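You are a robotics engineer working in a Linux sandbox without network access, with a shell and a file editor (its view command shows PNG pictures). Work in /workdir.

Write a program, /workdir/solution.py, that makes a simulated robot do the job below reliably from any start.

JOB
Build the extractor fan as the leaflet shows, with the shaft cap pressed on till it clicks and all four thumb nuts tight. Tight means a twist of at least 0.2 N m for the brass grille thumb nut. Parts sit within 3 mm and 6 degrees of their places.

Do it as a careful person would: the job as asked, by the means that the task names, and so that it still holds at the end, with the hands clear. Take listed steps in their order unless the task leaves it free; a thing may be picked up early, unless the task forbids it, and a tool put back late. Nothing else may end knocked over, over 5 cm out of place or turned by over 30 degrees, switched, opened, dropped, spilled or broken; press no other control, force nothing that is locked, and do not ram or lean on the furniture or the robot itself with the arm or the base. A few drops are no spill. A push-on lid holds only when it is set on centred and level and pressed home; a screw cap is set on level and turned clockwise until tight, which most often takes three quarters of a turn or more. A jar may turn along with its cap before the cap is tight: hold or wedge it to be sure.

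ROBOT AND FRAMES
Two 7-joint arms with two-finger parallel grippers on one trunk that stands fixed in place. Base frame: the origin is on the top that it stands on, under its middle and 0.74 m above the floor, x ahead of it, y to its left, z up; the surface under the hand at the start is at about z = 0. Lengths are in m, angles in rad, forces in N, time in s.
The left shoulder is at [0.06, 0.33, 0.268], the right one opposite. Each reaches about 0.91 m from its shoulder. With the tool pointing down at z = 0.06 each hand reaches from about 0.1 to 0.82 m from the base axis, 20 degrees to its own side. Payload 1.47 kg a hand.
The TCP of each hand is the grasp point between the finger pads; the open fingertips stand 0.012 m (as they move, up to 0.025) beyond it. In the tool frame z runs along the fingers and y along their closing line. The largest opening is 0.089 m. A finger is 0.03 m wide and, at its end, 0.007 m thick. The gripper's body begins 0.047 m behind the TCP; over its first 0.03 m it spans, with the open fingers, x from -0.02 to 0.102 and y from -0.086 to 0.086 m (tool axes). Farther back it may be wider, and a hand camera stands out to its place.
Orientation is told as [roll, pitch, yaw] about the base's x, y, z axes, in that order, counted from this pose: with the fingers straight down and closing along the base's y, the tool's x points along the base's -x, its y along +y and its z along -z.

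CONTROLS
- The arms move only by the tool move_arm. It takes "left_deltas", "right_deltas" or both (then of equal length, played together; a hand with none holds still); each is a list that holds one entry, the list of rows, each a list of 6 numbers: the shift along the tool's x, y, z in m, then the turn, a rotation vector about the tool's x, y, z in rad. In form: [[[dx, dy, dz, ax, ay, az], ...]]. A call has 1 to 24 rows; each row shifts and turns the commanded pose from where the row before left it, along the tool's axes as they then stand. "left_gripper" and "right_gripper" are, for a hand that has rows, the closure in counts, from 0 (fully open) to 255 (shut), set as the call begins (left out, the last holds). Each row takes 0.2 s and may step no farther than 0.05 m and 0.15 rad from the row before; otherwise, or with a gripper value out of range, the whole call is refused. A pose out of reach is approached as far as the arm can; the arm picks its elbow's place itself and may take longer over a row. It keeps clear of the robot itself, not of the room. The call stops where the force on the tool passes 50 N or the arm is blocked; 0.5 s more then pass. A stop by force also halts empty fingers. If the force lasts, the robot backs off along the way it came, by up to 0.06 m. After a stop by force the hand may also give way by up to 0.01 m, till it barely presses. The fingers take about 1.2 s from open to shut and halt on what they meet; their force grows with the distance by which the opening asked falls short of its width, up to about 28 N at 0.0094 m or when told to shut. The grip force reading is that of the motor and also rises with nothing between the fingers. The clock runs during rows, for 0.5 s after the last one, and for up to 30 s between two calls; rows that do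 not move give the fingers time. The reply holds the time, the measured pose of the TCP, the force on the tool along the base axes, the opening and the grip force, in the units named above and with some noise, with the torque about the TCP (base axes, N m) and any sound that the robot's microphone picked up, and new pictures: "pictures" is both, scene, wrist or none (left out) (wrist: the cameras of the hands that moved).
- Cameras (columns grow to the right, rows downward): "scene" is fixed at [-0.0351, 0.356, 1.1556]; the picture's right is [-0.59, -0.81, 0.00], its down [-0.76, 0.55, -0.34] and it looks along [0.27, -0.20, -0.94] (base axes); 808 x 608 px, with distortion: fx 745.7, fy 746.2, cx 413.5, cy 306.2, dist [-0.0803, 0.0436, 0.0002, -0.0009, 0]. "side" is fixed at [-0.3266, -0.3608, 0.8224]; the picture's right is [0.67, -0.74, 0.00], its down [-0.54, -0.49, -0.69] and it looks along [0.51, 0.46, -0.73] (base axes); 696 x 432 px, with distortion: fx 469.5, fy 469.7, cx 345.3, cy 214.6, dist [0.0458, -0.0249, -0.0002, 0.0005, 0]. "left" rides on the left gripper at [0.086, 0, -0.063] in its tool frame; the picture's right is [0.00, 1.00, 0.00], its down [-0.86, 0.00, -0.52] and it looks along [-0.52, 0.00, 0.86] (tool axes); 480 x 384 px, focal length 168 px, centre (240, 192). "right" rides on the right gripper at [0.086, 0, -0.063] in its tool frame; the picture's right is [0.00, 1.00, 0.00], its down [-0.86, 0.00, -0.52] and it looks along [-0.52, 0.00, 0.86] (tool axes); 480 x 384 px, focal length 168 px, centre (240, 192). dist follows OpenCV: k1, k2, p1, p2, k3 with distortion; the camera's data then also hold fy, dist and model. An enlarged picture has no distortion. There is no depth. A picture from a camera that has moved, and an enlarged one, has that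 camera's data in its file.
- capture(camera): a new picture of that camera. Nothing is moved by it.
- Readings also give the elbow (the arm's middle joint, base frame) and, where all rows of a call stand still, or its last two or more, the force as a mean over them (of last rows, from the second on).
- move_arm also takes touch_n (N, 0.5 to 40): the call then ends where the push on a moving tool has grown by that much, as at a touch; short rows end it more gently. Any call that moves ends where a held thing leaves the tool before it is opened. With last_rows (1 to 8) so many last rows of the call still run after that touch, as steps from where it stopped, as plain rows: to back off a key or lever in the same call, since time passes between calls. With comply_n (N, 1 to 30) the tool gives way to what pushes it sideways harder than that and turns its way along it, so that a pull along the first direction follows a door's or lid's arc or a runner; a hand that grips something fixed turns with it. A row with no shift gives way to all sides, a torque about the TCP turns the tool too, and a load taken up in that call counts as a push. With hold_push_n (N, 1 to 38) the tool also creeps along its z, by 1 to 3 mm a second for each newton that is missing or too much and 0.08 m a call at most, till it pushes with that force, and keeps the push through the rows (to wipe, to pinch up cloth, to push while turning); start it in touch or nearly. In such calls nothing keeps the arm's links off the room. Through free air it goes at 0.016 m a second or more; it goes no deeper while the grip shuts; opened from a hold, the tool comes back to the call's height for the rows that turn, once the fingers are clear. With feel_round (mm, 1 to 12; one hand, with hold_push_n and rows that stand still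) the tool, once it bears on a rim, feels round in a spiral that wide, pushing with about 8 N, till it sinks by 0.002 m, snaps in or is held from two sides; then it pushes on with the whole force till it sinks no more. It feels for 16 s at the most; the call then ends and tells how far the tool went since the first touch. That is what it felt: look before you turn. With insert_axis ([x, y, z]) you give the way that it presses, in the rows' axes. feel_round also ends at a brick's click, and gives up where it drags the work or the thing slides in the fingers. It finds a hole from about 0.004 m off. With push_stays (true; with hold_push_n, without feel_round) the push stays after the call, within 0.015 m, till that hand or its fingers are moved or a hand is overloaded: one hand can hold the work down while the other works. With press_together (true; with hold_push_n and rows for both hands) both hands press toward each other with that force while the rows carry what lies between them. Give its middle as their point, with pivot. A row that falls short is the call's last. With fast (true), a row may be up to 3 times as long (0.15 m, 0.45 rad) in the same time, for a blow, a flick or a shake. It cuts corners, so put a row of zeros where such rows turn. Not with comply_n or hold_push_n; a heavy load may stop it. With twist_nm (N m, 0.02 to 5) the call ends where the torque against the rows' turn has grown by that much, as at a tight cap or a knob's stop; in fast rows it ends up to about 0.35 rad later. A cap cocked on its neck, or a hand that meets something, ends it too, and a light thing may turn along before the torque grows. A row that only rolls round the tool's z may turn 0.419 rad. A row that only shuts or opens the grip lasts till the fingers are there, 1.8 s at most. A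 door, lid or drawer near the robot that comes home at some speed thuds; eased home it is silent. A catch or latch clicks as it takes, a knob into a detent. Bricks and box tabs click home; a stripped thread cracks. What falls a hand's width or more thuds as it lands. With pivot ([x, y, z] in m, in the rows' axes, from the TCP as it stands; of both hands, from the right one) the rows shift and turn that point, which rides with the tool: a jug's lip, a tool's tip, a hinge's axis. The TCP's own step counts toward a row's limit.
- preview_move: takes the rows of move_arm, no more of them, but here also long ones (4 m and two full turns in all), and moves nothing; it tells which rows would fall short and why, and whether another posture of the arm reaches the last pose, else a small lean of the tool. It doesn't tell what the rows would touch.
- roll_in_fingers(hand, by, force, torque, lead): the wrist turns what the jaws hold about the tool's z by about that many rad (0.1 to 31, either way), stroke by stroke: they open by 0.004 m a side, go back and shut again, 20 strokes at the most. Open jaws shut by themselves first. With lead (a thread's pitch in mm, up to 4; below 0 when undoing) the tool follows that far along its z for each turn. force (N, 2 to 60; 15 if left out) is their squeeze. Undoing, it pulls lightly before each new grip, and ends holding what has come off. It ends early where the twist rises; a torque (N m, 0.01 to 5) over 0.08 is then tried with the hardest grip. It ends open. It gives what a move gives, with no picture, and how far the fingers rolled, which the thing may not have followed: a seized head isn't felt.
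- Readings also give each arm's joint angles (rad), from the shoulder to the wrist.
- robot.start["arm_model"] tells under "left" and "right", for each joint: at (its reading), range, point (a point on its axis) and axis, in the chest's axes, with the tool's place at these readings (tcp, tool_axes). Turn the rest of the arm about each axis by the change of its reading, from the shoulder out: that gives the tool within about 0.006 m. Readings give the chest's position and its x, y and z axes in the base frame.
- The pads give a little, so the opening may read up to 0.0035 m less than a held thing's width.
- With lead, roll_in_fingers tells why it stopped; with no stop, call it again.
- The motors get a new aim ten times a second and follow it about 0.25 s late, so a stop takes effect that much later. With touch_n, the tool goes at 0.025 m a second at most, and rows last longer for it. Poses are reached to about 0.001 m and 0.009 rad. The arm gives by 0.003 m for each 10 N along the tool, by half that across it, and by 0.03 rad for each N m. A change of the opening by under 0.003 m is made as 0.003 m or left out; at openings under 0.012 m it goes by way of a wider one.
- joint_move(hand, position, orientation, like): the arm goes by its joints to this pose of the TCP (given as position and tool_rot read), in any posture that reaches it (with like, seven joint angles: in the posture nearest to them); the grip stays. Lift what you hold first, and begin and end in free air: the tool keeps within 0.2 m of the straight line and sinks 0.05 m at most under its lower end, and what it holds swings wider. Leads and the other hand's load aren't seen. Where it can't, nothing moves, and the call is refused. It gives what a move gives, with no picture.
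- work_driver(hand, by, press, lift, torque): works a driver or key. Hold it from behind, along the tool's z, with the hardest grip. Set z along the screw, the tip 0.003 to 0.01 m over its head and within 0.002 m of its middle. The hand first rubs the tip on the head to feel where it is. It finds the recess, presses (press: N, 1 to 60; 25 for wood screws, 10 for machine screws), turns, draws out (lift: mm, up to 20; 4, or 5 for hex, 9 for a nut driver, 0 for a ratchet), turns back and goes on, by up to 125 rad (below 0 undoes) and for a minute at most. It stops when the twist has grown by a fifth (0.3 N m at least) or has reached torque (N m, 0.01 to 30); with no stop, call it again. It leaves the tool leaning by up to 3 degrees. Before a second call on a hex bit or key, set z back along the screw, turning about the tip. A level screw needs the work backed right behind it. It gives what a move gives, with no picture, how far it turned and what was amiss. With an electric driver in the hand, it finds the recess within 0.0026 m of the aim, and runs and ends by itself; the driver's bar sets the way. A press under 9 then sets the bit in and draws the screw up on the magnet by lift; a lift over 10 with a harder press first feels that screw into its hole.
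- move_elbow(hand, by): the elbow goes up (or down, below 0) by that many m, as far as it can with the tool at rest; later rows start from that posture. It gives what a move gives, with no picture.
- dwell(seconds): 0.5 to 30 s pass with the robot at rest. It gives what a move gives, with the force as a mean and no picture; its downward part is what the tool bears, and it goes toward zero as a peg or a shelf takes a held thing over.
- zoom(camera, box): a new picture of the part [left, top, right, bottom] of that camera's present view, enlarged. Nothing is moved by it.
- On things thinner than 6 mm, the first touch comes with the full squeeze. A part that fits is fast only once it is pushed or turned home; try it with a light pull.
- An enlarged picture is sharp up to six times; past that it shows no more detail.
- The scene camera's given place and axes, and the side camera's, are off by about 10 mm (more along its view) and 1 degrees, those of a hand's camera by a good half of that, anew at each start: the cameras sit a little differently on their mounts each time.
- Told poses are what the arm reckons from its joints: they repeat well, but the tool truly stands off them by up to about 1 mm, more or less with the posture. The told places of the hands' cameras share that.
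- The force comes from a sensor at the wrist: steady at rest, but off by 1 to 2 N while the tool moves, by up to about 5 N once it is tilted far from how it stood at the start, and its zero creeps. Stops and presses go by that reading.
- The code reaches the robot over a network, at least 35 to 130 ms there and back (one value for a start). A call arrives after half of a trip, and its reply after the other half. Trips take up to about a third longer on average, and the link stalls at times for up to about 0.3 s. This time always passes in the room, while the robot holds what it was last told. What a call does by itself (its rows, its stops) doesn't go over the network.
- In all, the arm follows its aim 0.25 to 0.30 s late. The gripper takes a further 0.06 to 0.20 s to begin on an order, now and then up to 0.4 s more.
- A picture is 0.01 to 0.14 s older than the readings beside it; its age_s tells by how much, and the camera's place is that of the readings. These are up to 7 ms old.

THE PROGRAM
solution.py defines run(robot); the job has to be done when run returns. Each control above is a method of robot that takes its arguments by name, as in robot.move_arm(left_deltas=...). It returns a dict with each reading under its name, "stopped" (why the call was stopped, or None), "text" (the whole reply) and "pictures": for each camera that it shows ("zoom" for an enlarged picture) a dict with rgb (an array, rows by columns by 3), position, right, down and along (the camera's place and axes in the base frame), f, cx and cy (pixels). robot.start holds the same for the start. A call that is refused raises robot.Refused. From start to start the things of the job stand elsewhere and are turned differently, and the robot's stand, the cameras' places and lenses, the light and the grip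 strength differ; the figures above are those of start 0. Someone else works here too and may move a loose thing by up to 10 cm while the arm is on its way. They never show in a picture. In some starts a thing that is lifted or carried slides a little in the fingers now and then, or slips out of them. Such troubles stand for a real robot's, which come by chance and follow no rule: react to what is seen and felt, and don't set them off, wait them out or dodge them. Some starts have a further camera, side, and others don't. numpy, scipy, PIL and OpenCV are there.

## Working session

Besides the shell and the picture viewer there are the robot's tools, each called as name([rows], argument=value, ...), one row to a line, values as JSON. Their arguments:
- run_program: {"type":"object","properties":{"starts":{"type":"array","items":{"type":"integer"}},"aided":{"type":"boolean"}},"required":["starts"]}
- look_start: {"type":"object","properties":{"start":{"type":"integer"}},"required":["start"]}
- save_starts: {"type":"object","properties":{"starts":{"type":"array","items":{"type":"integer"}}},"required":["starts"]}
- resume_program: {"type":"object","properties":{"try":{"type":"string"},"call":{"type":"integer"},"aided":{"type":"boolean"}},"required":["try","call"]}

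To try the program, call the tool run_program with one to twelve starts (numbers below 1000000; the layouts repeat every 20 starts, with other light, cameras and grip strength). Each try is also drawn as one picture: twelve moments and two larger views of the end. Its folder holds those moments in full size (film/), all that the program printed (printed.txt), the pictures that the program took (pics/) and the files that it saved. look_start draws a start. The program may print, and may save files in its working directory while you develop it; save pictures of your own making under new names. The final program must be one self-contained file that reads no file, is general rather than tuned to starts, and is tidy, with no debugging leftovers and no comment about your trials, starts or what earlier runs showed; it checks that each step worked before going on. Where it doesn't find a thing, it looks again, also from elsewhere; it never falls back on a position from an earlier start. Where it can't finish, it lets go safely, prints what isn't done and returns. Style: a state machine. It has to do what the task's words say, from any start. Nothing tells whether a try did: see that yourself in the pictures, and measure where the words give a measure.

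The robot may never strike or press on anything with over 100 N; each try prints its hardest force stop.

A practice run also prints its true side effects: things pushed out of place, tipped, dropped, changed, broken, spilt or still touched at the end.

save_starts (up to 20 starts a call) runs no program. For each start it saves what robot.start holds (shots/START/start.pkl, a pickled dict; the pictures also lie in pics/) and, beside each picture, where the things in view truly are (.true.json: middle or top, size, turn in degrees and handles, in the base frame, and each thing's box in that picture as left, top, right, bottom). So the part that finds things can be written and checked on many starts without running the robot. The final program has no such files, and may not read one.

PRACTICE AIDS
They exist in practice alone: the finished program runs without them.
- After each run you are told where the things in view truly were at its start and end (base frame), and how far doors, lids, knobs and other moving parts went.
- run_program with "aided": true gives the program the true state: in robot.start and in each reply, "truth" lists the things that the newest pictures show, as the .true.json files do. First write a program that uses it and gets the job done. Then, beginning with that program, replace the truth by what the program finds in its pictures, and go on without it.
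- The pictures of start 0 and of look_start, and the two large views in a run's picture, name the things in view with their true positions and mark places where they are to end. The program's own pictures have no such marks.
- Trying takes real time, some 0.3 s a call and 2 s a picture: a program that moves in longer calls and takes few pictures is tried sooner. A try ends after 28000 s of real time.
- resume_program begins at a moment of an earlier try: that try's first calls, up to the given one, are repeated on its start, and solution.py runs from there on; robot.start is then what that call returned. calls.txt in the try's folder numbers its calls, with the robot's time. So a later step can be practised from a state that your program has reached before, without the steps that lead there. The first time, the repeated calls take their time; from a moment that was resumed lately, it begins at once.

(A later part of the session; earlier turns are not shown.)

```bash
cd /workdir && cat src/40_arm.py
```

```text
# ---------------------------------------------------------------- the arms

FULL_OPENING = 0.0888
PALM = -0.0463
CAMERA = Pose((0.086, 0, -0.063), np.array([Y, (-0.8565, 0, -0.5162), (-0.5162, 0, 0.8565)]).T)
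CAMERA_CASE = Shape(Box((0.062, -0.025, -0.10), (0.106, 0.025, -0.046)),
                    Box((0.03, -0.015, -0.15), (0.09, 0.015, -0.09)))
LINK_MARGIN = 0.012
GIVE = 0.00045          # how far the arm gives along the tool, per newton
STILL = [0.0] * 6
LOST = "left the tool"


class Setback(Exception):
    """A step did not work out."""


def fingertip(opening):
    """How far beyond the TCP the fingertips stand."""
    return np.sqrt(0.055 ** 2 - (opening / 2 - 0.0089) ** 2) - 0.030


@functools.lru_cache(None)
def gripper(opening):
    tip, inner = fingertip(opening), opening / 2
    fingers = [Box((-half, side * y0, tip - z0), (half, side * (inner + thick), tip - z1))
               for half, y0, thick, z0, z1 in ((0.016, inner, 0.0095, 0, 0.022),
                                               (0.016, inner, 0.018, 0.022, 0.042),
                                               (0.02, min(inner, 0.03), 0.038, 0.042, 0.095))
               for side in (-1, 1)]
    return Shape(*fingers, Box((-0.021, -0.04, -0.08), (0.021, 0.04, PALM)),
                 Cylinder(0.08, -0.15, -0.077), Box((-0.052, -0.022, -0.12), (0, 0.022, -0.078)))


def folded(bearing, bend, roll):
    """A posture with the upper arm upright and the hand hanging from the forearm."""
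    return vec(bearing, -0.15, 0, bend, 0, 3.2 - bend, roll)


class Linkage:
    """An arm's kinematics and its bulk, as balls. A posture is a list of seven joint angles."""

    def __init__(self, start, hand):
        model = start["arm_model"][hand]
        chest = Pose(start["chest position"], np.array(start["chest axes"]).T)
        self.side = 1 if hand == "left" else -1
        self.known, self.limits = np.array(model["at"]), np.array(model["range"])
        self.pivots, self.axes = chest.out(model["point"]), unit(model["axis"] @ chest.R.T)
        self.tcp = chest @ Pose(model["tcp"], np.array(model["tool_axes"]).T)
        self.shoulder = self.pivots[0]
        balls = [(link, a + t * (b - a), r) for link, a, b, r in self.capsules()
                 for t in np.linspace(0, 1, 2 + int(norm(b - a) / 0.04))]
        self.link, self.centres, self.radii = (np.array(column) for column in zip(*balls))
        foot = flat(self.shoulder)[:2]
        self.stand = Thing(Shape(Cylinder(0.096, 0, 0.32, foot), Cylinder(0.128, 0, 0.012, foot),
                                 Box((-0.085, -0.04, 0), (0, 0.04, 0.06), Pose(np.r_[foot, 0]))))

    def capsules(self):
        _, lateral, upper, hinge, fore, cross, flange = -self.side * self.axes
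        s, e, w, f = self.pivots[[1, 3, 4, 6]]
        knee = w - 0.245 * fore
        chains = ((2, 0.048, s + 0.03 * lateral, s + 0.09 * lateral,
                   s + 0.08 * lateral + 0.09 * upper, s + 0.16 * upper),
                  (3, 0.047, s + 0.16 * upper, e + 0.035 * hinge, e - 0.08 * hinge),
                  (4, 0.045, e - 0.08 * hinge, knee - 0.07 * hinge, knee, w - 0.16 * fore),
                  (5, 0.035, w - 0.14 * fore, w - 0.06 * fore - 0.06 * cross, w - 0.06 * cross),
                  (6, 0.041, w - 0.05 * cross, w + 0.01 * cross, f - 0.12 * flange, f))
        return [(link, a, b, r) for link, r, *ends in chains for a, b in zip(ends, ends[1:])]

    def links(self, posture):
        """How each link has turned and shifted from where the model gives it."""
        turns, shifts = [np.eye(3)], [np.zeros(3)]
        for pivot, axis, by in zip(self.pivots, self.axes, posture - self.known):
            joint = turn(axis * by)
            shifts.append(shifts[-1] + turns[-1] @ (pivot - joint @ pivot))
            turns.append(turns[-1] @ joint)
        return np.array(turns), np.array(shifts)

    def tool_at(self, posture):
        turns, shifts = self.links(posture)
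        return Pose(shifts[7], turns[7]) @ self.tcp

    def balls(self, posture):
        turns, shifts = self.links(posture)
        return np.einsum("nij,nj->ni", turns[self.link], self.centres) + shifts[self.link]

    def steer(self, posture, goal, moving=np.ones(7), stride=0.15):
        """Moves the joints as little as it can to bring the tool straight to a pose."""
        for _ in range(45):
            turns, shifts = self.links(posture)
            tool = Pose(shifts[7], turns[7]) @ self.tcp
            error = np.r_[goal.p - tool.p, turn_of(goal.R @ tool.R.T)]
            if norm(error) < 3e-4:
                return posture
            axes = np.einsum("nij,nj->ni", turns[:7], self.axes)
            pivots = np.einsum("nij,nj->ni", turns[:7], self.pivots) + shifts[:7]
            J = np.hstack([np.cross(axes, tool.p - pivots), axes]).T * moving
            step = J.T @ np.linalg.solve(J @ J.T + 1e-4 * np.eye(6), error)
            posture = posture + step / max(1, np.abs(step).max() / stride)
        return None

    def allows(self, posture, spare=0.06):
        return posture is not None and bool(
            ((posture > self.limits[:, 0] + spare) & (posture < self.limits[:, 1] - spare)).all())

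    def follow(self, posture, goal):
        """The posture in which a straight move to a pose ends, or None."""
        posture = self.steer(posture, goal)
        return posture if self.allows(posture) else None

    def postures(self, goal):
        """Postures that reach a pose, with the elbow first upright and then swung aside."""
        wrist = goal.p - 0.25 * goal.axis - self.shoulder
        bearing = -self.side * np.arctan2(wrist[1], wrist[0])
        for swivel in (0, 0.7, -0.7, 1.4, -1.4):
            seed = vec(bearing - swivel, 0, swivel, 1.3, 0, 1.3, 0)
            x = goal.R[:, 0] @ self.tool_at(seed).R
            seed[6] = -self.side * np.arctan2(x[1], x[0])
            posture = self.steer(seed, goal, vec(1, 1, 0, 1, 1, 1, 1), 0.4)
            if posture is None and swivel == 0:
                return
            if posture is not None:
                posture[::2] = wrap(posture[::2])
                if self.allows(posture):
                    yield posture


def hand_at(tool, opening, load=None):
    """The things that ride with the tool; a load's pose counts from the tool."""
    hand = [Thing(gripper(round(opening * 2, 3) / 2), tool), Thing(CAMERA_CASE, tool)]
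    return hand + ([load.at(tool @ load.pose)] if load else [])


class Arm(Linkage):
    """An arm with its latest readings, its motions and its camera."""

    def __init__(self, robot, hand):
        super().__init__(robot.start, hand)
        self.robot, self.hand = robot, hand
        self.load, self.mount, self.gains, self.snaps = None, Pose(), np.ones(3), 0
        self.read(robot.start)

    def read(self, reply):
        def reading(name):
            return np.array(reply[f"{self.hand}_{name}"], float)

        axes = Rotation.from_euler("xyz", reading("tool_rot")).as_matrix() @ TOOL_DOWN
        self.tool, self.posture = Pose(reading("position"), axes), reading("joint angles")
        self.force, self.torque = reading("wrist_force"), reading("torque")
        self.opening = float(np.clip(reading("width"), 0, FULL_OPENING))
        self.stopped = reply.get("stopped") or ""
        self.snaps += "snap" in reply.get("text", "")

    @property
    def held(self):
        return self.load.at(self.tool @ self.load.pose)

    def bulk(self, posture=None):
        """The arm's links and its hand as things."""
        tool = self.tool if posture is None else self.tool_at(posture)
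        balls = self.balls(self.posture if posture is None else posture)
        return [Thing(Shape(Balls(balls, self.radii)))] + hand_at(tool, self.opening, self.load)

    def swept(self, run):
        return [thing for posture in run for thing in self.bulk(posture)]

    def link_room(self, posture, obstacles, enough=0.03):
        """The room that the links have, from the obstacles and from the hand and the stand."""
        balls, radii = self.balls(posture), self.radii + LINK_MARGIN
        hand = hand_at(self.tool_at(posture), self.opening)
        inner, outer = self.link <= 3, self.link >= 5
        return min(*(thing.room(balls, radii, enough) for thing in obstacles),
                   *(thing.room(balls[inner], radii[inner], enough) for thing in hand),
                   (cdist(balls[inner], balls[outer]) - radii[inner, None] - radii[outer]).min(),
                   self.stand.room(balls[outer], radii[outer], enough))

    def room(self, posture, obstacles, enough=0.03):
        hand = hand_at(self.tool_at(posture), self.opening, self.load)
        return min(least_gap(hand, obstacles + [self.stand], enough),
                   self.link_room(posture, obstacles, enough))

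    def way_is_free(self, a, b, obstacles, margin):
        """Whether the joints can go evenly from one posture to another."""
        shares = np.linspace(0, 1, 3 + int(np.abs(b - a) @ (9, 9, 6, 7, 4, 4, 2.5)))[1:-1]
        start, end = self.tool_at(a).p, self.tool_at(b).p
        for share in shares[np.argsort(np.abs(shares - 0.5))]:
            posture = a + share * (b - a)
            p = self.tool_at(posture).p
            if norm(p - start - share * (end - start)) > 0.15 or p[2] < min(start[2], end[2]) - 0.03:
                return False
            if self.room(posture, obstacles) < margin:
                return False
        return True

    def route(self, goal, obstacles):
        """The postures by which the arm can get to a goal posture, or None."""
        here = self.posture
        room_here, room_there = (self.room(end, obstacles) for end in (here, goal))
        if room_there < -0.002:
            return None
        margin = min(0.015, room_here - 0.003, room_there - 0.003)
        stops = [here, goal]
        for height in (0.26, 0.38):
            raised = [self.follow(end, tool.shifted(Z * max(height - tool.p[2], 0)))
                      for end in (here, goal) for tool in [self.tool_at(end)]]
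            stops += [posture for posture in raised if posture is not None]
        for share, bend in ((0.5, 1.5), (0.25, 2.3), (0.75, 2.3), (0.5, 2.3)):
            mid = here + share * (goal - here)
            stops.append(vec(mid[0] + mid[2], -0.35, 0, bend, 0, 1.2, mid[6]))
        stops += [folded(bearing, 1.6, end[6]) for bearing in (0.15, 0.7) for end in (here, goal)]
        stops += [folded(end[0] + end[2], 0.9, end[6]) for end in (here, goal)]
        usable = [i for i in range(2, len(stops)) if self.room(stops[i], obstacles) > margin]

        @functools.lru_cache(None)
        def free(i, k):
            return self.way_is_free(stops[i], stops[k], obstacles, margin)

        for count in range(4):
            for vias in itertools.permutations(usable, count):
                path = (0, *vias, 1)
                if all(free(*sorted(leg)) for leg in zip(path, path[1:])):
                    return [stops[i] for i in path[1:]]
        return None

    def swing(self, posture, tool):
        angles = Rotation.from_matrix(tool.R @ TOOL_DOWN).as_euler("xyz")
        self.read(self.robot.joint_move(hand=self.hand, position=tool.p.tolist(),
                                        orientation=angles.tolist(), like=posture.tolist()))

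    def play(self, rows, opening=None, **options):
        if opening is not None:
            options[f"{self.hand}_gripper"] = int(round(255 * (1 - opening / FULL_OPENING)))
        rows = [[float(v) for v in row] for row in rows]
        self.read(self.robot.move_arm(**{f"{self.hand}_deltas": [rows]}, **options))

    def grip(self, opening):
        self.play([STILL], opening)

    def line(self, goal, step=0.04, **options):
        """Moves the tool straight to a pose; tells whether nothing stopped it."""
        start = self.tool
        count = 1 + int(max(norm(goal.p - start.p) / step, start.turn_to(goal) / 0.12))
        poses = [start.towards(goal, i / count) for i in range(count + 1)]
        rows = [np.r_[a.into(b.p), turn_of(a.R.T @ b.R)] for a, b in zip(poses, poses[1:])]
        for first in range(0, count, 24):
            self.play(rows[first:first + 24], **options)
            if self.stopped:
                return False
        return True

    def move(self, goal, **options):
        if not self.line(goal, **options):
            raise Setback(f"the {self.hand} hand was stopped: {self.stopped}")

    def touch(self, goal, force=4):
        """Moves straight to a pose, or till something is felt; gives the distance left."""
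        self.line(goal, 0.005, touch_n=force)
        if LOST in self.stopped and self.load:
            raise Setback(f"the {self.load.kind.name} has left the fingers")
        return norm(goal.p - self.tool.p) if self.stopped else 0.0

    def rise(self, height):
        """Lifts the tool straight up to a height."""
        for _ in range(3):
            if self.tool.p[2] < height - 0.005:
                self.line(Pose(flat(self.tool.p) + Z * height, self.tool.R))

    def nudge(self, shift):
        """Shifts the tool's aim, and rests long enough for a steady force reading."""
        self.play([np.r_[shift @ self.tool.R, 0, 0, 0], STILL, STILL])

    def push(self, floor, force, home=-1.0):
        """Presses straight down in small steps, giving way sideways, and then lets up.

        Ends at the floor, at a force, when something snaps in, or with a last firm push once the
        tool is below home. Gives the height reached.
        """
        self.nudge(np.zeros(3))
        zero, snaps = self.force, self.snaps
        aim, felt = self.tool.p, np.zeros(3)
        for _ in range(60):
            if self.tool.p[2] < floor or felt[2] > force - 1 or self.snaps > snaps or self.stopped:
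                break
            if self.tool.p[2] < home:
                force = min(force, felt[2] + 12)
            down = np.clip((force - felt[2]) * GIVE / 2, 0.0008, 0.003)
            shift = np.clip(flat(felt) * 0.00012, -0.001, 0.001) - Z * down
            self.nudge(shift)
            aim, felt = aim + shift, self.force - zero
        reached = self.tool.p
        if not self.stopped:
            self.nudge(reached - aim)
        return reached[2]

    def roll(self, by, opening, end, step=0.41, **options):
        """Sets the grip, then rolls the tool about its z and brings it to a place meanwhile.

        Gives the angle by which it has rolled.
        """
        start, count = self.tool, 1 + int(abs(by) / step)
        shift = start.into(end) / count
        rows = [np.r_[shift @ turn(Z * by * i / count), 0, 0, by / count] for i in range(count)]
        self.play([STILL] + rows, opening, **options)
        return by / 2 + wrap((start.inv() @ self.tool).yaw - by / 2)

    def twist(self, by):
        """Rolls the tool a little; gives the torque that then bears on it."""
        self.play([[0, 0, 0, 0, 0, by], STILL, STILL])
        return self.torque[2]

    def picture(self, point=None, radius=None):
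        """The hand camera's whole picture, or the part of it round a point, enlarged."""
        box = [0, 0, 480, 384]
        if point is not None:
            c = (self.tool @ CAMERA @ self.mount).into(point)
            depth = max(c[2], 0.03)
            half = np.clip(168 * radius * norm(c) / depth ** 2 / 0.8, 40, 240) * vec(1, 0.8)
            middle = np.clip((240, 192) + 168 * c[:2] / depth, half, (480, 384) - half)
            box = np.r_[middle - half, middle + half].round().astype(int).tolist()
        return self.robot.zoom(camera=self.hand, box=box)["pictures"]["zoom"]
```

```bash
cd /workdir && cat src/45_cell.py src/47_scout.py
```

```text
# ---------------------------------------------------------------- the bench and getting about on it

def are_apart(things, others):
    return all(a.gap(b, 0.05) > 0.04 for a in things for b in others)


def overlap(a, b):
    """Whether two parts are in each other's place."""
    return norm(a.middle - b.middle) < min(a.kind.blot, b.kind.blot) or a.gap(b) < -0.003


def is_frame(thing):
    return thing.shape is FRAME_BULK


class Bench:
    """What is known to be where."""

    def __init__(self):
        self.frame, self.origin = None, Pose(0.3 * X)
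        self.floor = [Thing(Shape(Box((0.15, -1, -0.04), (1, 1, 0.16))))]
        self.fixtures = [Thing(MAST)]
        self.loose = []
        self.fitted = []        # their poses count from the frame
        self.phantoms = []      # what looked like a part, but could not be gripped

    def lay_out(self, frame):
        self.frame = upright(flat(frame.p) + Z * MAT_TOP, wrap(frame.yaw, np.pi / 2))
        self.origin = upright(flat(frame.p), self.frame.yaw)
        self.floor = [Thing(Shape(solid), self.origin) for solid in (MAT, TOP)]
        self.fixtures = [Thing(MAST)] + [Thing(Shape(solid), self.origin)
                                         for solid in (LEAFLET, *WALLS)]

    def fan(self):
        if self.frame is None:
            return []
        return [Thing(FRAME_BULK, self.frame)] + [t.at(self.frame @ t.pose) for t in self.fitted]

    def unfitted(self, kind):
        return kind.count - sum(thing.kind is kind for thing in self.fitted)

    def seat(self, kind):
        """The point where the next part of a kind belongs, counted from the frame."""
        if kind in PRESS_FITS:
            return flat(self.fitted[-1].pose.p) + Z * kind.seat
        return Z * kind.seat + (STUDS[-self.unfitted(kind)] if kind.count > 1 else 0)

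    def lying(self, kind):
        return [thing for thing in self.loose if thing.kind is kind]

    def all_found(self, kind):
        return len(self.lying(kind)) >= self.unfitted(kind)

    def neighbours(self, things):
        return [other for other in self.loose
                if other not in things and least_gap([other], things, 0.05) < 0.05]

    def can_hold(self, thing):
        """Whether a loose part could be there: resting on something, and inside no other."""
        fan, blot = self.fan(), thing.kind.blot
        others = [part for part in fan + self.phantoms if part.kind is thing.kind]
        others += [part for part in self.loose if part.kind.blot > blot]
        return (thing.foot > -0.008 and not any(overlap(thing, other) for other in others)
                and least_gap([thing], self.floor + fan + others) < 0.006)

    def note(self, thing):
        """Enters a loose part, in place of what it overlaps."""
        self.loose = [old for old in self.loose if not overlap(old, thing)] + [thing]

    def forget(self, thing):
        self.loose = [other for other in self.loose if other is not thing]

    def book(self, part):
        """Enters a part as fitted."""
        pose = self.frame.inv() @ part.pose
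        self.fitted.append(part.at(upright(flat(pose.p) + Z * part.kind.seat, pose.yaw)))
        self.loose = [other for other in self.loose if other is not part and self.unfitted(other.kind)]

    def way_out(self, thing):
        """The shift that takes a part on the bench out from under whatever overhangs it."""
        def is_free(shift, margin):
            moved = thing.at(thing.pose.shifted(shift))
            return least_gap([moved], self.floor) > -0.002 and not any(
                other.hides(moved.middle + 100 * Z, moved.points, margin).any() for other in others)

        others = [other for other in self.fan() + self.loose if other is not thing]
        if thing.foot > MAT_TOP + 0.008 or thing.kind is SLEEVE or is_free(0.002 * Z, 0.0015):
            return None
        shifts = (d * heading(a) + 0.002 * Z for d in (0.012, 0.024, 0.04) for a in around(12))
        return next((shift for shift in shifts if is_free(shift, 0.005)), None)

    def on_top(self, points):
        """Which of the points lie over the bench's top."""
        return (np.abs(self.origin.into(points)[..., :2]) < TOP.ends[1, :2] - 0.012).all(-1)

    def obstacles(self, but=None):
        loose = [thing for thing in self.loose if thing is not but]
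        return self.floor + self.fixtures + self.fan() + loose


class Cell:
    """Both arms on the bench. One moves at a time, and the other makes way for it."""

    def __init__(self, robot):
        self.robot, self.bench = robot, Bench()
        self.arms = [Arm(robot, "left"), Arm(robot, "right")]
        self.active = self.arms[0]
        self.refusals = []

    def other(self, arm):
        return self.arms[self.arms[0] is arm]

    def obstacles(self, arm, but=None):
        """What an arm has to keep clear of, even once the other has made way."""
        return self.bench.obstacles(but) + [self.other(arm).stand]

    def reach(self, arm, tools, obstacles, margin=0.0):
        """Postures along a run of straight moves that leave the links room, or None."""
        for posture in arm.postures(tools[0]):
            run = []
            for tool in tools:
                posture = arm.follow(posture, tool)
                if posture is None or arm.link_room(posture, obstacles) < margin:
                    break
                run.append(posture)
            else:
                return run
        return None

    def travel(self, arm, posture, tool):
        """Takes an arm to a posture by its joints; tells whether there was a way."""
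        route = arm.route(posture, self.obstacles(arm) + self.other(arm).bulk())
        for stop in route or ():
            try:
                arm.swing(stop, tool if stop is route[-1] else arm.tool_at(stop))
            except self.robot.Refused:
                self.refusals.append((arm, tool.p))
                return False
            self.active = arm
            if arm.stopped:
                raise Setback(f"the {arm.hand} arm was stopped on its way: {arm.stopped}")
        return route is not None

    def refused(self, arm, point):
        """How often the robot has lately declined to take an arm to about a point."""
        return sum(other is arm and norm(p - point) < 0.04 for other, p in self.refusals)

    def refuges(self, arm, things):
        """The postures in which an arm can rest clear of some things: (posture, tool)."""
        postures = [folded(bearing, bend, roll) for bearing in np.arange(-1.75, 1.8, 0.35)
                    for bend in (1.5, 0.8) for roll in (arm.posture[6], np.copysign(2, arm.posture[6]))]
        postures.sort(key=lambda posture: 2 * abs(posture[0] + 0.35) + norm(posture - arm.posture))
        obstacles = self.obstacles(arm)
        return ((posture, arm.tool_at(posture)) for posture in postures
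                if are_apart(things, arm.bulk(posture)) and arm.room(posture, obstacles) > 0.012)

    def park(self, arm, things):
        return any(self.travel(arm, *refuge) for refuge in itertools.islice(self.refuges(arm, things), 5))

    def can_make_way(self, arm, run):
        """Whether the other arm can be clear of an arm's run."""
        idle, swept = self.other(arm), arm.swept(run)
        return are_apart(swept, idle.bulk()) or any(self.refuges(idle, swept))

    def go(self, arm, run, tool):
        """Takes an arm to the first posture of a run, with the other arm clear of all of it."""
        idle, swept = self.other(arm), arm.swept(run)
        if are_apart(swept, idle.bulk()) and self.travel(arm, run[0], tool):
            return True
        for backing_off in (False, True):
            if backing_off and not (any(self.refuges(idle, swept)) and self.park(arm, idle.bulk())):
                break
            for posture, parked in itertools.islice(self.refuges(idle, swept), 4):
                if (arm.route(run[0], self.obstacles(arm) + idle.bulk(posture))
                        and self.travel(idle, posture, parked) and self.travel(arm, run[0], tool)):
                    return True
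        return False

    def covers(self, but=None, looking=None):
        """What may hide things from a camera; looking is the arm that bears the camera."""
        covers = self.bench.fixtures + self.bench.fan() + self.bench.loose
        for arm in self.arms:
            covers += [arm.stand] + [thing for thing in arm.bulk()
                                     if arm is not looking or thing.shape is not CAMERA_CASE]
        return [thing for thing in covers if thing is not but]

    def view(self, arm, point=None, radius=None):
        return View(arm.picture(point, radius), arm.mount, self.covers(looking=arm), arm.gains)

    def visit(self, point, distance, shunned=()):
        """Brings a hand to where its camera sees a point, but not to a shunned pose."""
        def cost(choice):
            arm, tool, pitch = choice
            return (2 * pitch + 0.15 * arm.tool.turn_to(tool) + 0.3 * (arm is not self.active)
                    + 3 * abs(norm(flat(tool.p - arm.shoulder)) - 0.35))

        choices = [(arm, Pose(point - distance * axes[:, 2], axes), pitch)
                   for arm in self.arms for pitch in (0, 0.4, 0.8) for yaw in around(12)
                   for axes in [pointing_down(yaw, pitch)]]
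        for arm, tool, _ in sorted(choices, key=cost):
            eye, hand, obstacles = (tool @ CAMERA).p, hand_at(tool, arm.opening), self.obstacles(arm)
            sight = point + np.linspace(0.03, distance, 20)[:, None] * unit(eye - point)
            if (any(norm(eye - (pose @ CAMERA).p) < 0.08 for pose in shunned)
                    or min(thing.room(sight) for thing in obstacles + [arm.stand]) < 0.004
                    or least_gap(hand, obstacles + [arm.stand]) < 0.02
                    or least_gap(hand, [self.other(arm).stand], 0.09) < 0.08):
                continue
            run = self.reach(arm, [tool], obstacles, 0.005)
            if run and arm.bulk(run[0])[0].room(sight) > 0.01 and self.go(arm, run, tool):
                return arm
        return None

    def locate_frame(self):
        """Finds the frame roughly, in the first pictures or else in new ones."""
        def views():
            for name, picture in self.robot.start["pictures"].items():
                arm = next((arm for arm in self.arms if arm.hand == name), None)
                yield View(picture, covers=self.covers(looking=arm))
            for y in (0.0, 0.2, -0.2):
                arm = self.visit(vec(0.3, y, 0.17), 0.17)
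                if arm:
                    yield self.view(arm)
                yield View(self.robot.capture(camera="scene")["pictures"]["scene"],
                           covers=self.covers())

        for view in views():
            fit = find_frame(view)
            if fit.score > FRAME_SCORE and view.share_shown(fit.thing) > 0.5:
                return self.bench.lay_out(fit.thing.pose)
        raise Setback("the fan's frame is nowhere to be seen")

    def calibrate(self, arm):
        """Looks at the frame from all sides to learn where the hand's camera truly sits."""
        frame, sightings = self.bench.frame, []
        plans = []
        for i, yaw in enumerate(around(6)):
            tool = Pose(frame.p + Z * (0.21, 0.26)[i % 2] + 0.02 * heading(yaw), pointing_down(yaw))
            run = self.reach(arm, [tool], self.obstacles(arm))
            if run and arm.room(run[0], self.obstacles(arm)) > 0.005:
                plans.append((run, tool))
        towards = -np.sign(arm.posture[6])
        for run, tool in sorted(plans, key=lambda plan: towards * plan[0][0][6]):
            if not self.go(arm, run, tool):
                continue
            view = self.view(arm, frame.p + Z * PLATE_TOP, 0.12).without(is_frame)
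            fit = find_frame(view)
            if fit.score > FRAME_SCORE and norm(fit.thing.pose.p - frame.p) < 0.08:
                sightings.append((view, fit))
        if len(sightings) < 3:
            raise Setback(f"the {arm.hand} camera does not show the frame")
        mount, frame, miss = calibrate(sightings, arm.mount)
        if miss > 2.5:
            raise Setback(f"the {arm.hand} camera's pictures of the frame disagree")
        arm.mount = mount
        self.bench.lay_out(frame)
        floor = Patch(self.view(arm), self.bench.frame.p, 0.005, 0.25)
        points = self.bench.origin.into(floor.points[floor.seen])
        grey = np.exp(np.median(floor.log[floor.seen][MAT.distance(points - Z * 0.01) < -0.005], 0))
        arm.gains = grey.mean() / grey
# ---------------------------------------------------------------- keeping track of the parts

FAN_LEVELS = MAT_TOP + vec(0.013, PLATE_TOP, 0.065, 0.1, 0.129)


class Scout(Cell):
    """A cell that finds the loose parts with its hand cameras."""

    def close_up(self, arm, thing):
        """An enlarged view of a loose part, or of where one may be."""
        view = self.view(arm, thing.middle, 1.3 * thing.shape.radius + 0.012)
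        return view.without(lambda cover: cover.kind is thing.kind and overlap(cover, thing))

    def enter(self, view, fit):
        bench = self.bench
        thing = set_straight(view, fit, bench.floor + bench.fan(), (0, MAT_TOP, *FAN_LEVELS))
        bench.note(thing)
        return thing

    def refit(self, arm, thing):
        """Looks closely at a known part; gives it as it lies now, or None if it is not there."""
        view = self.close_up(arm, thing)
        self.bench.forget(thing)
        fit = fit_part(view, thing, 0.002)
        if fit.score < 0.8 or not is_there(view, fit):
            seed = view.on_level(view.project(thing.middle), thing.foot)
            fit = recognise(view, thing.kind, seed)
        return self.enter(view, fit) if fit else None

    def examine(self, arm, kind, seed, levels):
        """Looks closely at a patch of a part's colour, which may lie on any of the levels."""
        eye = (arm.tool @ CAMERA).p
        spots = [eye + (seed - eye) * (eye[2] - level) / (eye[2] - seed[2]) for level in levels]
        view = self.close_up(arm, kind.at(Pose(spots[0] - flat(kind.shape.centre))))
        fits = [fit for spot in spots for fit in [recognise(view, kind, spot)] if fit]
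        fits = [fit for fit in fits if self.bench.can_hold(fit.thing)]
        return self.enter(view, max(fits, key=lambda fit: fit.score)) if fits else None

    def scan(self, arm, astray=None):
        """Updates the loose parts in a hand camera's view; astray may also lie on the fan."""
        bench, view = self.bench, self.view(arm)
        eye = view.camera.p
        sight = min(1.25 * eye[2], 0.36)
        for thing in bench.loose:
            alone = view.without(lambda cover: cover is thing)
            if (norm(flat(thing.middle - eye)) < sight and alone.share_shown(thing) > 0.8 and
                    Patch.of_part(alone, thing.middle, thing.kind).colour_share(thing) < 0.1):
                bench.forget(thing)
        view.covers, fan = self.covers(looking=arm), bench.fan()
        bare = view.without(lambda cover: is_frame(cover) or cover.kind and cover not in bench.loose)
        floor = Patch(bare, flat(eye) + Z * MAT_TOP / 2, 0.002, sight)
        behind = [floor.behind(thing, 0.003) for thing in fan]
        on_fan = np.any(behind, axis=0) | floor.behind(Thing(FRAME, bench.frame))
        free = cv2.erode(floor.seen.astype(np.uint8), np.ones((3, 3))) > 0
        free &= bench.on_top(floor.points) & (norm(floor.points - floor.centre, axis=2) < sight)
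        for kind in sorted(LEAFLET_ORDER, key=lambda kind: -kind.blot):
            areas = [(free & ~on_fan, [MAT_TOP / 2])] if bench.unfitted(kind) else []
            if kind is astray:
                alike = [cells for thing, cells in zip(fan, behind)
                         if thing.kind and thing.kind.colour == kind.colour]
                areas.append((floor.seen & on_fan & ~np.any(alike, axis=0), FAN_LEVELS))
            for area, levels in areas:
                for seed in floor.seeds(kind, area)[:8]:
                    if not any(thing.hides(eye, seed[None], 0.003)[0] for thing in bench.loose):
                        self.examine(arm, kind, seed, levels)
        return lambda points: view.shows(points) & (norm(flat(points - eye), axis=1) < 0.85 * sight)

    def search(self, done, near, astray=None, looks=24):
        """Looks over the bench, from a point outwards, till done() holds; tells if it does."""
        grid = np.stack(np.meshgrid(np.arange(-0.33, 0.3, 0.025), np.arange(-0.6, 0.61, 0.025),
                                    [MAT_TOP]), -1).reshape(-1, 3)
        spots = self.bench.origin.out(grid)
        spots = spots[np.all([thing.shape.distance(thing.pose.into(spots)) > 0.015
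                              for thing in self.bench.fixtures + [arm.stand for arm in self.arms]], 0)]
        hope = np.exp(-norm(flat(spots - near), axis=1) / 0.25)
        apart, used = cdist(spots, spots), []
        for _ in range(looks):
            if done():
                break
            best = np.argmax(np.exp(-(apart / 0.12) ** 2) @ hope * hope)
            arm = self.visit(spots[best], 0.25, used)
            if arm:
                used.append(arm.tool)
                shows = self.scan(arm, astray)
                hope[np.all([shows(spots + 0.015 * d) for d in (X, Y, -X, -Y)], 0)] *= 0.03
            hope[apart[best] < 0.04] *= 0.3
        return done()

    def survey(self, arm):
        return self.view(arm, self.bench.frame.p + Z * 0.08, 0.13)

    def locate_fan(self, views):
        """Updates where the frame stands, as it has some play, and where the shaft is."""
        bench = self.bench
        guess = Thing(FRAME, upright(flat(bench.frame.p) + Z * MAT_TOP, bench.frame.yaw))
        fit = fit_edges([view.without(is_frame) for view in views], guess,
                        leeway((0.0015, 0.0015, 0.0007), (0, 0, 0.012)), 0.002)
        if fit.score > 0.5:
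            bench.frame = fit.thing.pose
        if bench.fitted and bench.fitted[-1].kind in (MOTOR, IMPELLER):
            host = bench.fan()[-1]
            fit = fit_edges([view.without(lambda cover: cover.kind is host.kind) for view in views],
                            host, leeway((0.001, 0.001, 0), (0, 0, 0.03)), 0.002)
            if fit.score > 0.5:
                bench.fitted[-1] = host.at(bench.frame.inv() @ fit.thing.pose)

    def see_on_fan(self, arm, guesses):
        """Looks for a part at about one of some poses on the fan; gives it as it is, or None."""
        kind, point = guesses[0].kind, (guesses[0].middle + guesses[-1].middle) / 2
        for stale in self.bench.lying(kind):
            if norm(flat(stale.middle - point)) < 0.01:
                self.bench.forget(stale)
        view = self.view(arm, point, 1.3 * kind.shape.radius + 0.012 + norm(point - guesses[0].middle))
        plain = view.without(lambda cover: is_frame(cover) and kind.count == 1)
        fit = max((fit_edges([plain], guess, leeway((0.001, 0.001, 0.002), (0.02, 0.02, 0.06)), 0.003)
                   for guess in guesses), key=lambda fit: fit.score)
        if fit.score < kind.score - 0.12:
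            return None
        views = [self.survey(arm), view]
        for view in views:
            view.covers.append(fit.thing)
        self.locate_fan(views)
        return fit.thing
```

```bash
cd /workdir && cat src/48_plan.py
```

```text
# ---------------------------------------------------------------- planning how to handle a part

Plan = namedtuple("Plan", "arm tools run opening")      # tool poses in a row, and their postures
Pick = namedtuple("Pick", Plan._fields + ("thing", "load", "direct"))   # direct: fit it as taken

CARRY = STUD_TIP + 0.03             # the height above the frame at which parts are carried
CLEAR = MAT_TOP + CARRY + 0.035     # a height of the TCP from which the arm is free to travel
HOVER = 0.1
STRAIGHT = 0.31         # the greatest pitch of a grip in which a part is fitted
SHIFTS = (0, 0.006, -0.006, 0.011, -0.011)      # of a part across the pads
ROLL_STEP = 0.25
NUT_OPENING = 0.034
UPRIGHT, ON_SIDE, ANYHOW = 0, 4, 8      # the costs of the ways to put a part down


def best_first(trials, patience=6000):
    """Follows up the cheapest of some (cost, trial) pairs, and yields the plans that come of it.

    A trial is a generator: it yields the further costs that it meets, and returns a plan or None.
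    """
    heap = [(cost, i, trial) for i, (cost, trial) in enumerate(trials)]
    heapq.heapify(heap)
    while heap and patience:
        patience -= 1
        cost, i, trial = heapq.heappop(heap)
        try:
            heapq.heappush(heap, (cost + next(trial), i, trial))
        except StopIteration as end:
            if end.value:
                yield end.value


def hand_gap(tools, opening, obstacles, needed):
    """The room that a hand has at some poses; the search ends once it is less than needed."""
    least = 0.01
    for tool in tools:
        for thing, other in itertools.product(hand_at(tool, opening), obstacles):
            least = min(least, thing.gap(other, 0.01))
            if least < needed:
                return least
    return least


def path_of(tools):
    """Poses along straight moves through some poses, the lowest first."""
    return sorted((a.towards(b, share) for a, b in zip(tools, tools[1:])
                   for share in np.linspace(0, 1, 2 + int(norm(a.p - b.p) / 0.025))),
                  key=lambda tool: tool.p[2])


def backed(tool, distance):
    return tool.shifted(-distance * tool.axis)


def grasps(thing):
    """The ways to point the fingers at a part: (the part, either end up; tool axes; pitch)."""
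    kind = thing.kind
    ends = [thing]
    if kind.either_end and thing.pose.tilt > 0.8:
        ends.append(thing.at(thing.pose.turned(np.pi * thing.pose.R[:, 0], thing.middle)))
    for part in ends:
        slope = (Z if part.pose.tilt > 0.03 else X) @ part.pose.R
        yaws = np.pi / 2 + around(kind.sides) if kind.sides else np.arctan2(*slope[1::-1]) + around(24)
        for yaw, pitch in itertools.product(yaws, wrap(around(42))):
            axes = part.pose.R @ pointing_down(yaw, pitch)
            if axes[2, 2] < -0.25 and axes[2, 0] > -0.65 and abs(axes[2, 1]) < 0.5:
                yield part, axes, pitch


def rests(load):
    """The ways to put a held part down: (cost, the tool's pose counted from the spot)."""
    kind, axis = load.kind, TOOL_DOWN @ load.pose.axis
    level = -np.arctan2(axis[0], axis[2])
    ways = [(UPRIGHT + 4 * abs(lean), level + lean) for lean in (0, 0.15, -0.15, 0.3, -0.3)
            if abs(lean) <= kind.settles]
    if np.pi / 2 in kind.leans:
        ways += [(ON_SIDE + 4 * abs(lean), level + lean + side) for lean in (0, 0.15, -0.15)
                 for side in (np.pi / 2, -np.pi / 2)]
    for cost, pitch in ways + [(ANYHOW, 0)]:
        tool = Pose(R=pointing_down(0, pitch))
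        *hand, part = hand_at(tool, kind.width, load)
        drop = max(0, part.foot + 0.0015 - min(thing.foot for thing in hand))
        if drop < 0.007 or cost == ANYHOW:
            yield cost + 300 * drop, tool.shifted(Z * (drop - part.foot) - flat(part.middle))


class Planner(Scout):
    """A cell that works out how to pick, put down, fit and turn the parts."""

    def __init__(self, robot):
        super().__init__(robot)
        self.failed = []        # the tool poses of grips that did not work

    def effort(self, arm, p, axes):
        """The cost of taking an arm's tool to a pose."""
        own, other = (norm(flat(p - a.shoulder)) for a in (arm, self.other(arm)))
        return (0.2 * (arm is not self.active) + 0.5 * norm(p - arm.tool.p)
                + 0.08 * norm(axes - arm.tool.R)
                + 4 * max(0, abs(own - 0.4) - 0.15) + 5 * max(0, 0.28 - other)
                + sum(a is arm and norm(flat(p - point)) < 0.06 for a, point in self.refusals))

    def fit_fingers(self, arm, tools, kind, but=None):
        """The opening with which a hand can pass through some poses, and its cost; or None.

        At the lowest of them the fingers open or shut on a part.
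        """
        floor, lowest = self.bench.floor, min(tools, key=lambda tool: tool.p[2])
        if hand_gap([lowest], kind.width, floor, 0.0011) < 0.0011:
            return None
        near = [thing for thing in self.obstacles(arm, but) + [arm.stand]
                if thing not in floor and thing.room(lowest.p[None], 0, 0.4) < 0.4]
        for spare in (0.012, 0.006):
            opening = kind.width + spare
            gap = hand_gap(path_of(tools), opening, near, 0.002)
            if gap >= 0.002 and hand_gap([lowest], opening, floor, 0.0011) >= 0.0011:
                return opening, 150 * (0.01 - gap) + 100 * (0.012 - spare)
        return None

    def workable(self, arm, tools, but=None):
        """The postures for some straight moves, if the other arm can make way for them."""
        run = self.reach(arm, tools, self.obstacles(arm, but))
        return run if run and self.can_make_way(arm, run) else None

    def try_carrying(self, arm, tools, load, but):
        """The trial of straight moves that end where a held part is let go."""
        others = [thing for thing in self.bench.loose if thing is not but]
        fingers = self.fit_fingers(arm, tools, load.kind, but)
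        if not fingers or least_gap([load.at(t @ load.pose) for t in path_of(tools)], others) < 0.001:
            return None
        opening, cost = fingers
        yield cost
        run = self.workable(arm, tools, but)
        return run and Plan(arm, tools, run, opening)

    def picks(self, things, aside=False):
        """The ways to take one of some loose parts, to fit it or just to put it aside."""
        def trials():
            for thing in things:
                kind, shift = thing.kind, self.bench.way_out(thing)
                lift = Z * max(MAT_TOP + CARRY - thing.foot, 0.03)
                ways_up[thing] = [lift] if shift is None else [shift, flat(shift) + lift]
                depths = dict.fromkeys((kind.pinch - kind.tips, 0.0035, 0.001))
                for (part, axes, pitch), arm in itertools.product(grasps(thing), self.arms):
                    pinch = part.pose.out(Z * kind.pinch)
                    direct = abs(pitch) < STRAIGHT and not aside
                    cost = (self.effort(arm, pinch, axes) + 1.5 * (1 + axes[2, 2])
                            + min(3 * abs(pitch), 3) + 3 * (not direct)
                            + sum(0.5 + 1.5 * (norm(tool.R - axes) < 0.6) for tool in self.failed
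                                  if norm(tool.p - pinch) < 0.05))
                    settled = []
                    for (i, depth), along in itertools.product(enumerate(depths), SHIFTS):
                        offset = (along, 0, depth - fingertip(kind.width))
                        yield (cost + 100 * abs(along) + 0.7 * i,
                               trial(arm, thing, part, pinch, axes, offset, direct, settled))

        def trial(arm, thing, part, pinch, axes, offset, direct, settled):
            if settled:
                return None
            tool = Pose(pinch + axes @ offset, axes)
            load = part.at(tool.inv() @ part.pose)
            tools = [backed(tool, HOVER), tool, *map(tool.shifted, ways_up[thing])]
            fingers = self.fit_fingers(arm, tools, thing.kind, thing)
            if not fingers or hand_gap([tool], fingers[0], [thing], 0.0015) < 0.0015:
                return None
            rest = min(cost for cost, _ in rests(load))
            yield fingers[1] + (0 if direct else rest)
            run = not settled and self.workable(arm, tools, thing)
            if not run:
                settled.append(tool)
                return None
            if direct and not any(self.fittings(arm, load, thing)):
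                direct = False
                yield 3 + rest
            if direct or rest < ANYHOW and any(self.set_downs(arm, load, thing)):
                settled.append(tool)
                return Pick(arm, tools, run, fingers[0], thing, load, direct)
            return None

        ways_up = {}
        return best_first(trials(), 15000)

    def set_downs(self, arm, load, but=None):
        """The ways to put a held part down on a free spot of the mat."""
        bench, radius = self.bench, load.shape.radius
        low, high = MAT.ends[:, :2] + vec(1, -1)[:, None] * (radius + 0.01)
        spots = bench.origin.out([(x, y, MAT_TOP) for x in np.arange(low[0], high[0], 0.04)
                                  for y in np.arange(low[1], high[1], 0.04)])
        others = [thing for thing in self.obstacles(arm, but) + [arm.stand] if thing not in bench.floor]
        ways = sorted(rests(load), key=lambda way: way[0])[:4]

        def trials():
            for spot in spots:
                room = min(thing.room(spot[None] + Z * 0.01, radius, 0.07) for thing in others)
                awkward = 3 * abs(norm(flat(spot - arm.shoulder)) - 0.4)
                for (cost, rest), yaw in itertools.product(ways if room > 0.005 else (), around(12)):
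                    tool = upright(spot, yaw) @ rest
                    yield (cost + awkward + 30 * (0.07 - room) + self.effort(arm, tool.p, tool.R),
                           self.try_carrying(arm, [tool.shifted(Z * 0.12), tool], load, but))

        return best_first(trials(), 300)

    def over_seat(self, load, spin, height):
        """The tool's pose that holds a part over its seat, at a height above the frame."""
        place = upright(flat(self.bench.seat(load.kind)) + Z * height, spin)
        return self.bench.frame @ place @ load.pose.inv()

    def fittings(self, arm, load, but=None):
        """The ways to bring a held part to its seat: from a look-out, over it, and down."""
        kind = load.kind

        def trials():
            for spin in around(kind.sides or 12):
                high, low = (self.over_seat(load, spin, z) for z in (CARRY, kind.seat + kind.short))
                tools = [high.shifted(-0.05 * flat(high.R[:, 0])), high, low]
                yield self.effort(arm, high.p, high.R), self.try_carrying(arm, tools, load, but)

        return best_first(trials())

    def sweep(self, arm, posture, way, nut):
        """The postures through which a hand on a nut is free to roll one way about its z."""
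        tool, obstacles, run = arm.tool_at(posture), self.obstacles(arm, nut), []
        while len(run) * ROLL_STEP < 5.9:
            tool = tool @ Pose(R=turn(Z * way * ROLL_STEP))
            posture = arm.follow(posture, tool)
            if (not arm.allows(posture, 0.22) or arm.link_room(posture, obstacles) < 0
                    or hand_gap([tool], NUT_OPENING, obstacles + [arm.stand], 0.002) < 0.002):
                break
            run.append(posture)
        return run

    def descents(self, thing, point, opening):
        """The ways to bring the fingertips straight down to a point at a part on the fan."""
        def trial(arm, tool):
            tools = [Pose(flat(tool.p) + Z * CLEAR, tool.R), tool]
            run = self.workable(arm, tools, thing)
            if not run or hand_gap(tools[:1], opening, self.obstacles(arm, thing), 0.008) < 0.008:
                return None
            if thing.kind is NUT:
                stroke = self.sweep(arm, run[-1], 1, thing) + self.sweep(arm, run[-1], -1, thing)
                yield max(0, 5.2 - len(stroke) * ROLL_STEP) / 2
                run = len(stroke) > 3 and self.can_make_way(arm, stroke) and run + stroke
            return run and Plan(arm, tools, run, opening)

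        tools = [Pose(point + Z * fingertip(opening), pointing_down(yaw)) for yaw in around(12)]
        return best_first((self.effort(arm, tool.p, tool.R), trial(arm, tool))
                          for arm in self.arms for tool in tools)

    def set_out(self, plans, there=lambda plan: False):
        """Takes an arm to the start of the first plan that it can get to; gives that plan."""
        for plan in itertools.islice(plans, 24):
            arm = plan.arm
            if self.refused(arm, plan.tools[0].p) > 3:
                continue
            if not arm.load and abs(arm.opening - plan.opening) > 0.002:
                arm.grip(plan.opening)
            if there(plan) or self.go(arm, plan.run, plan.tools[0]):
                return plan
        return None
```

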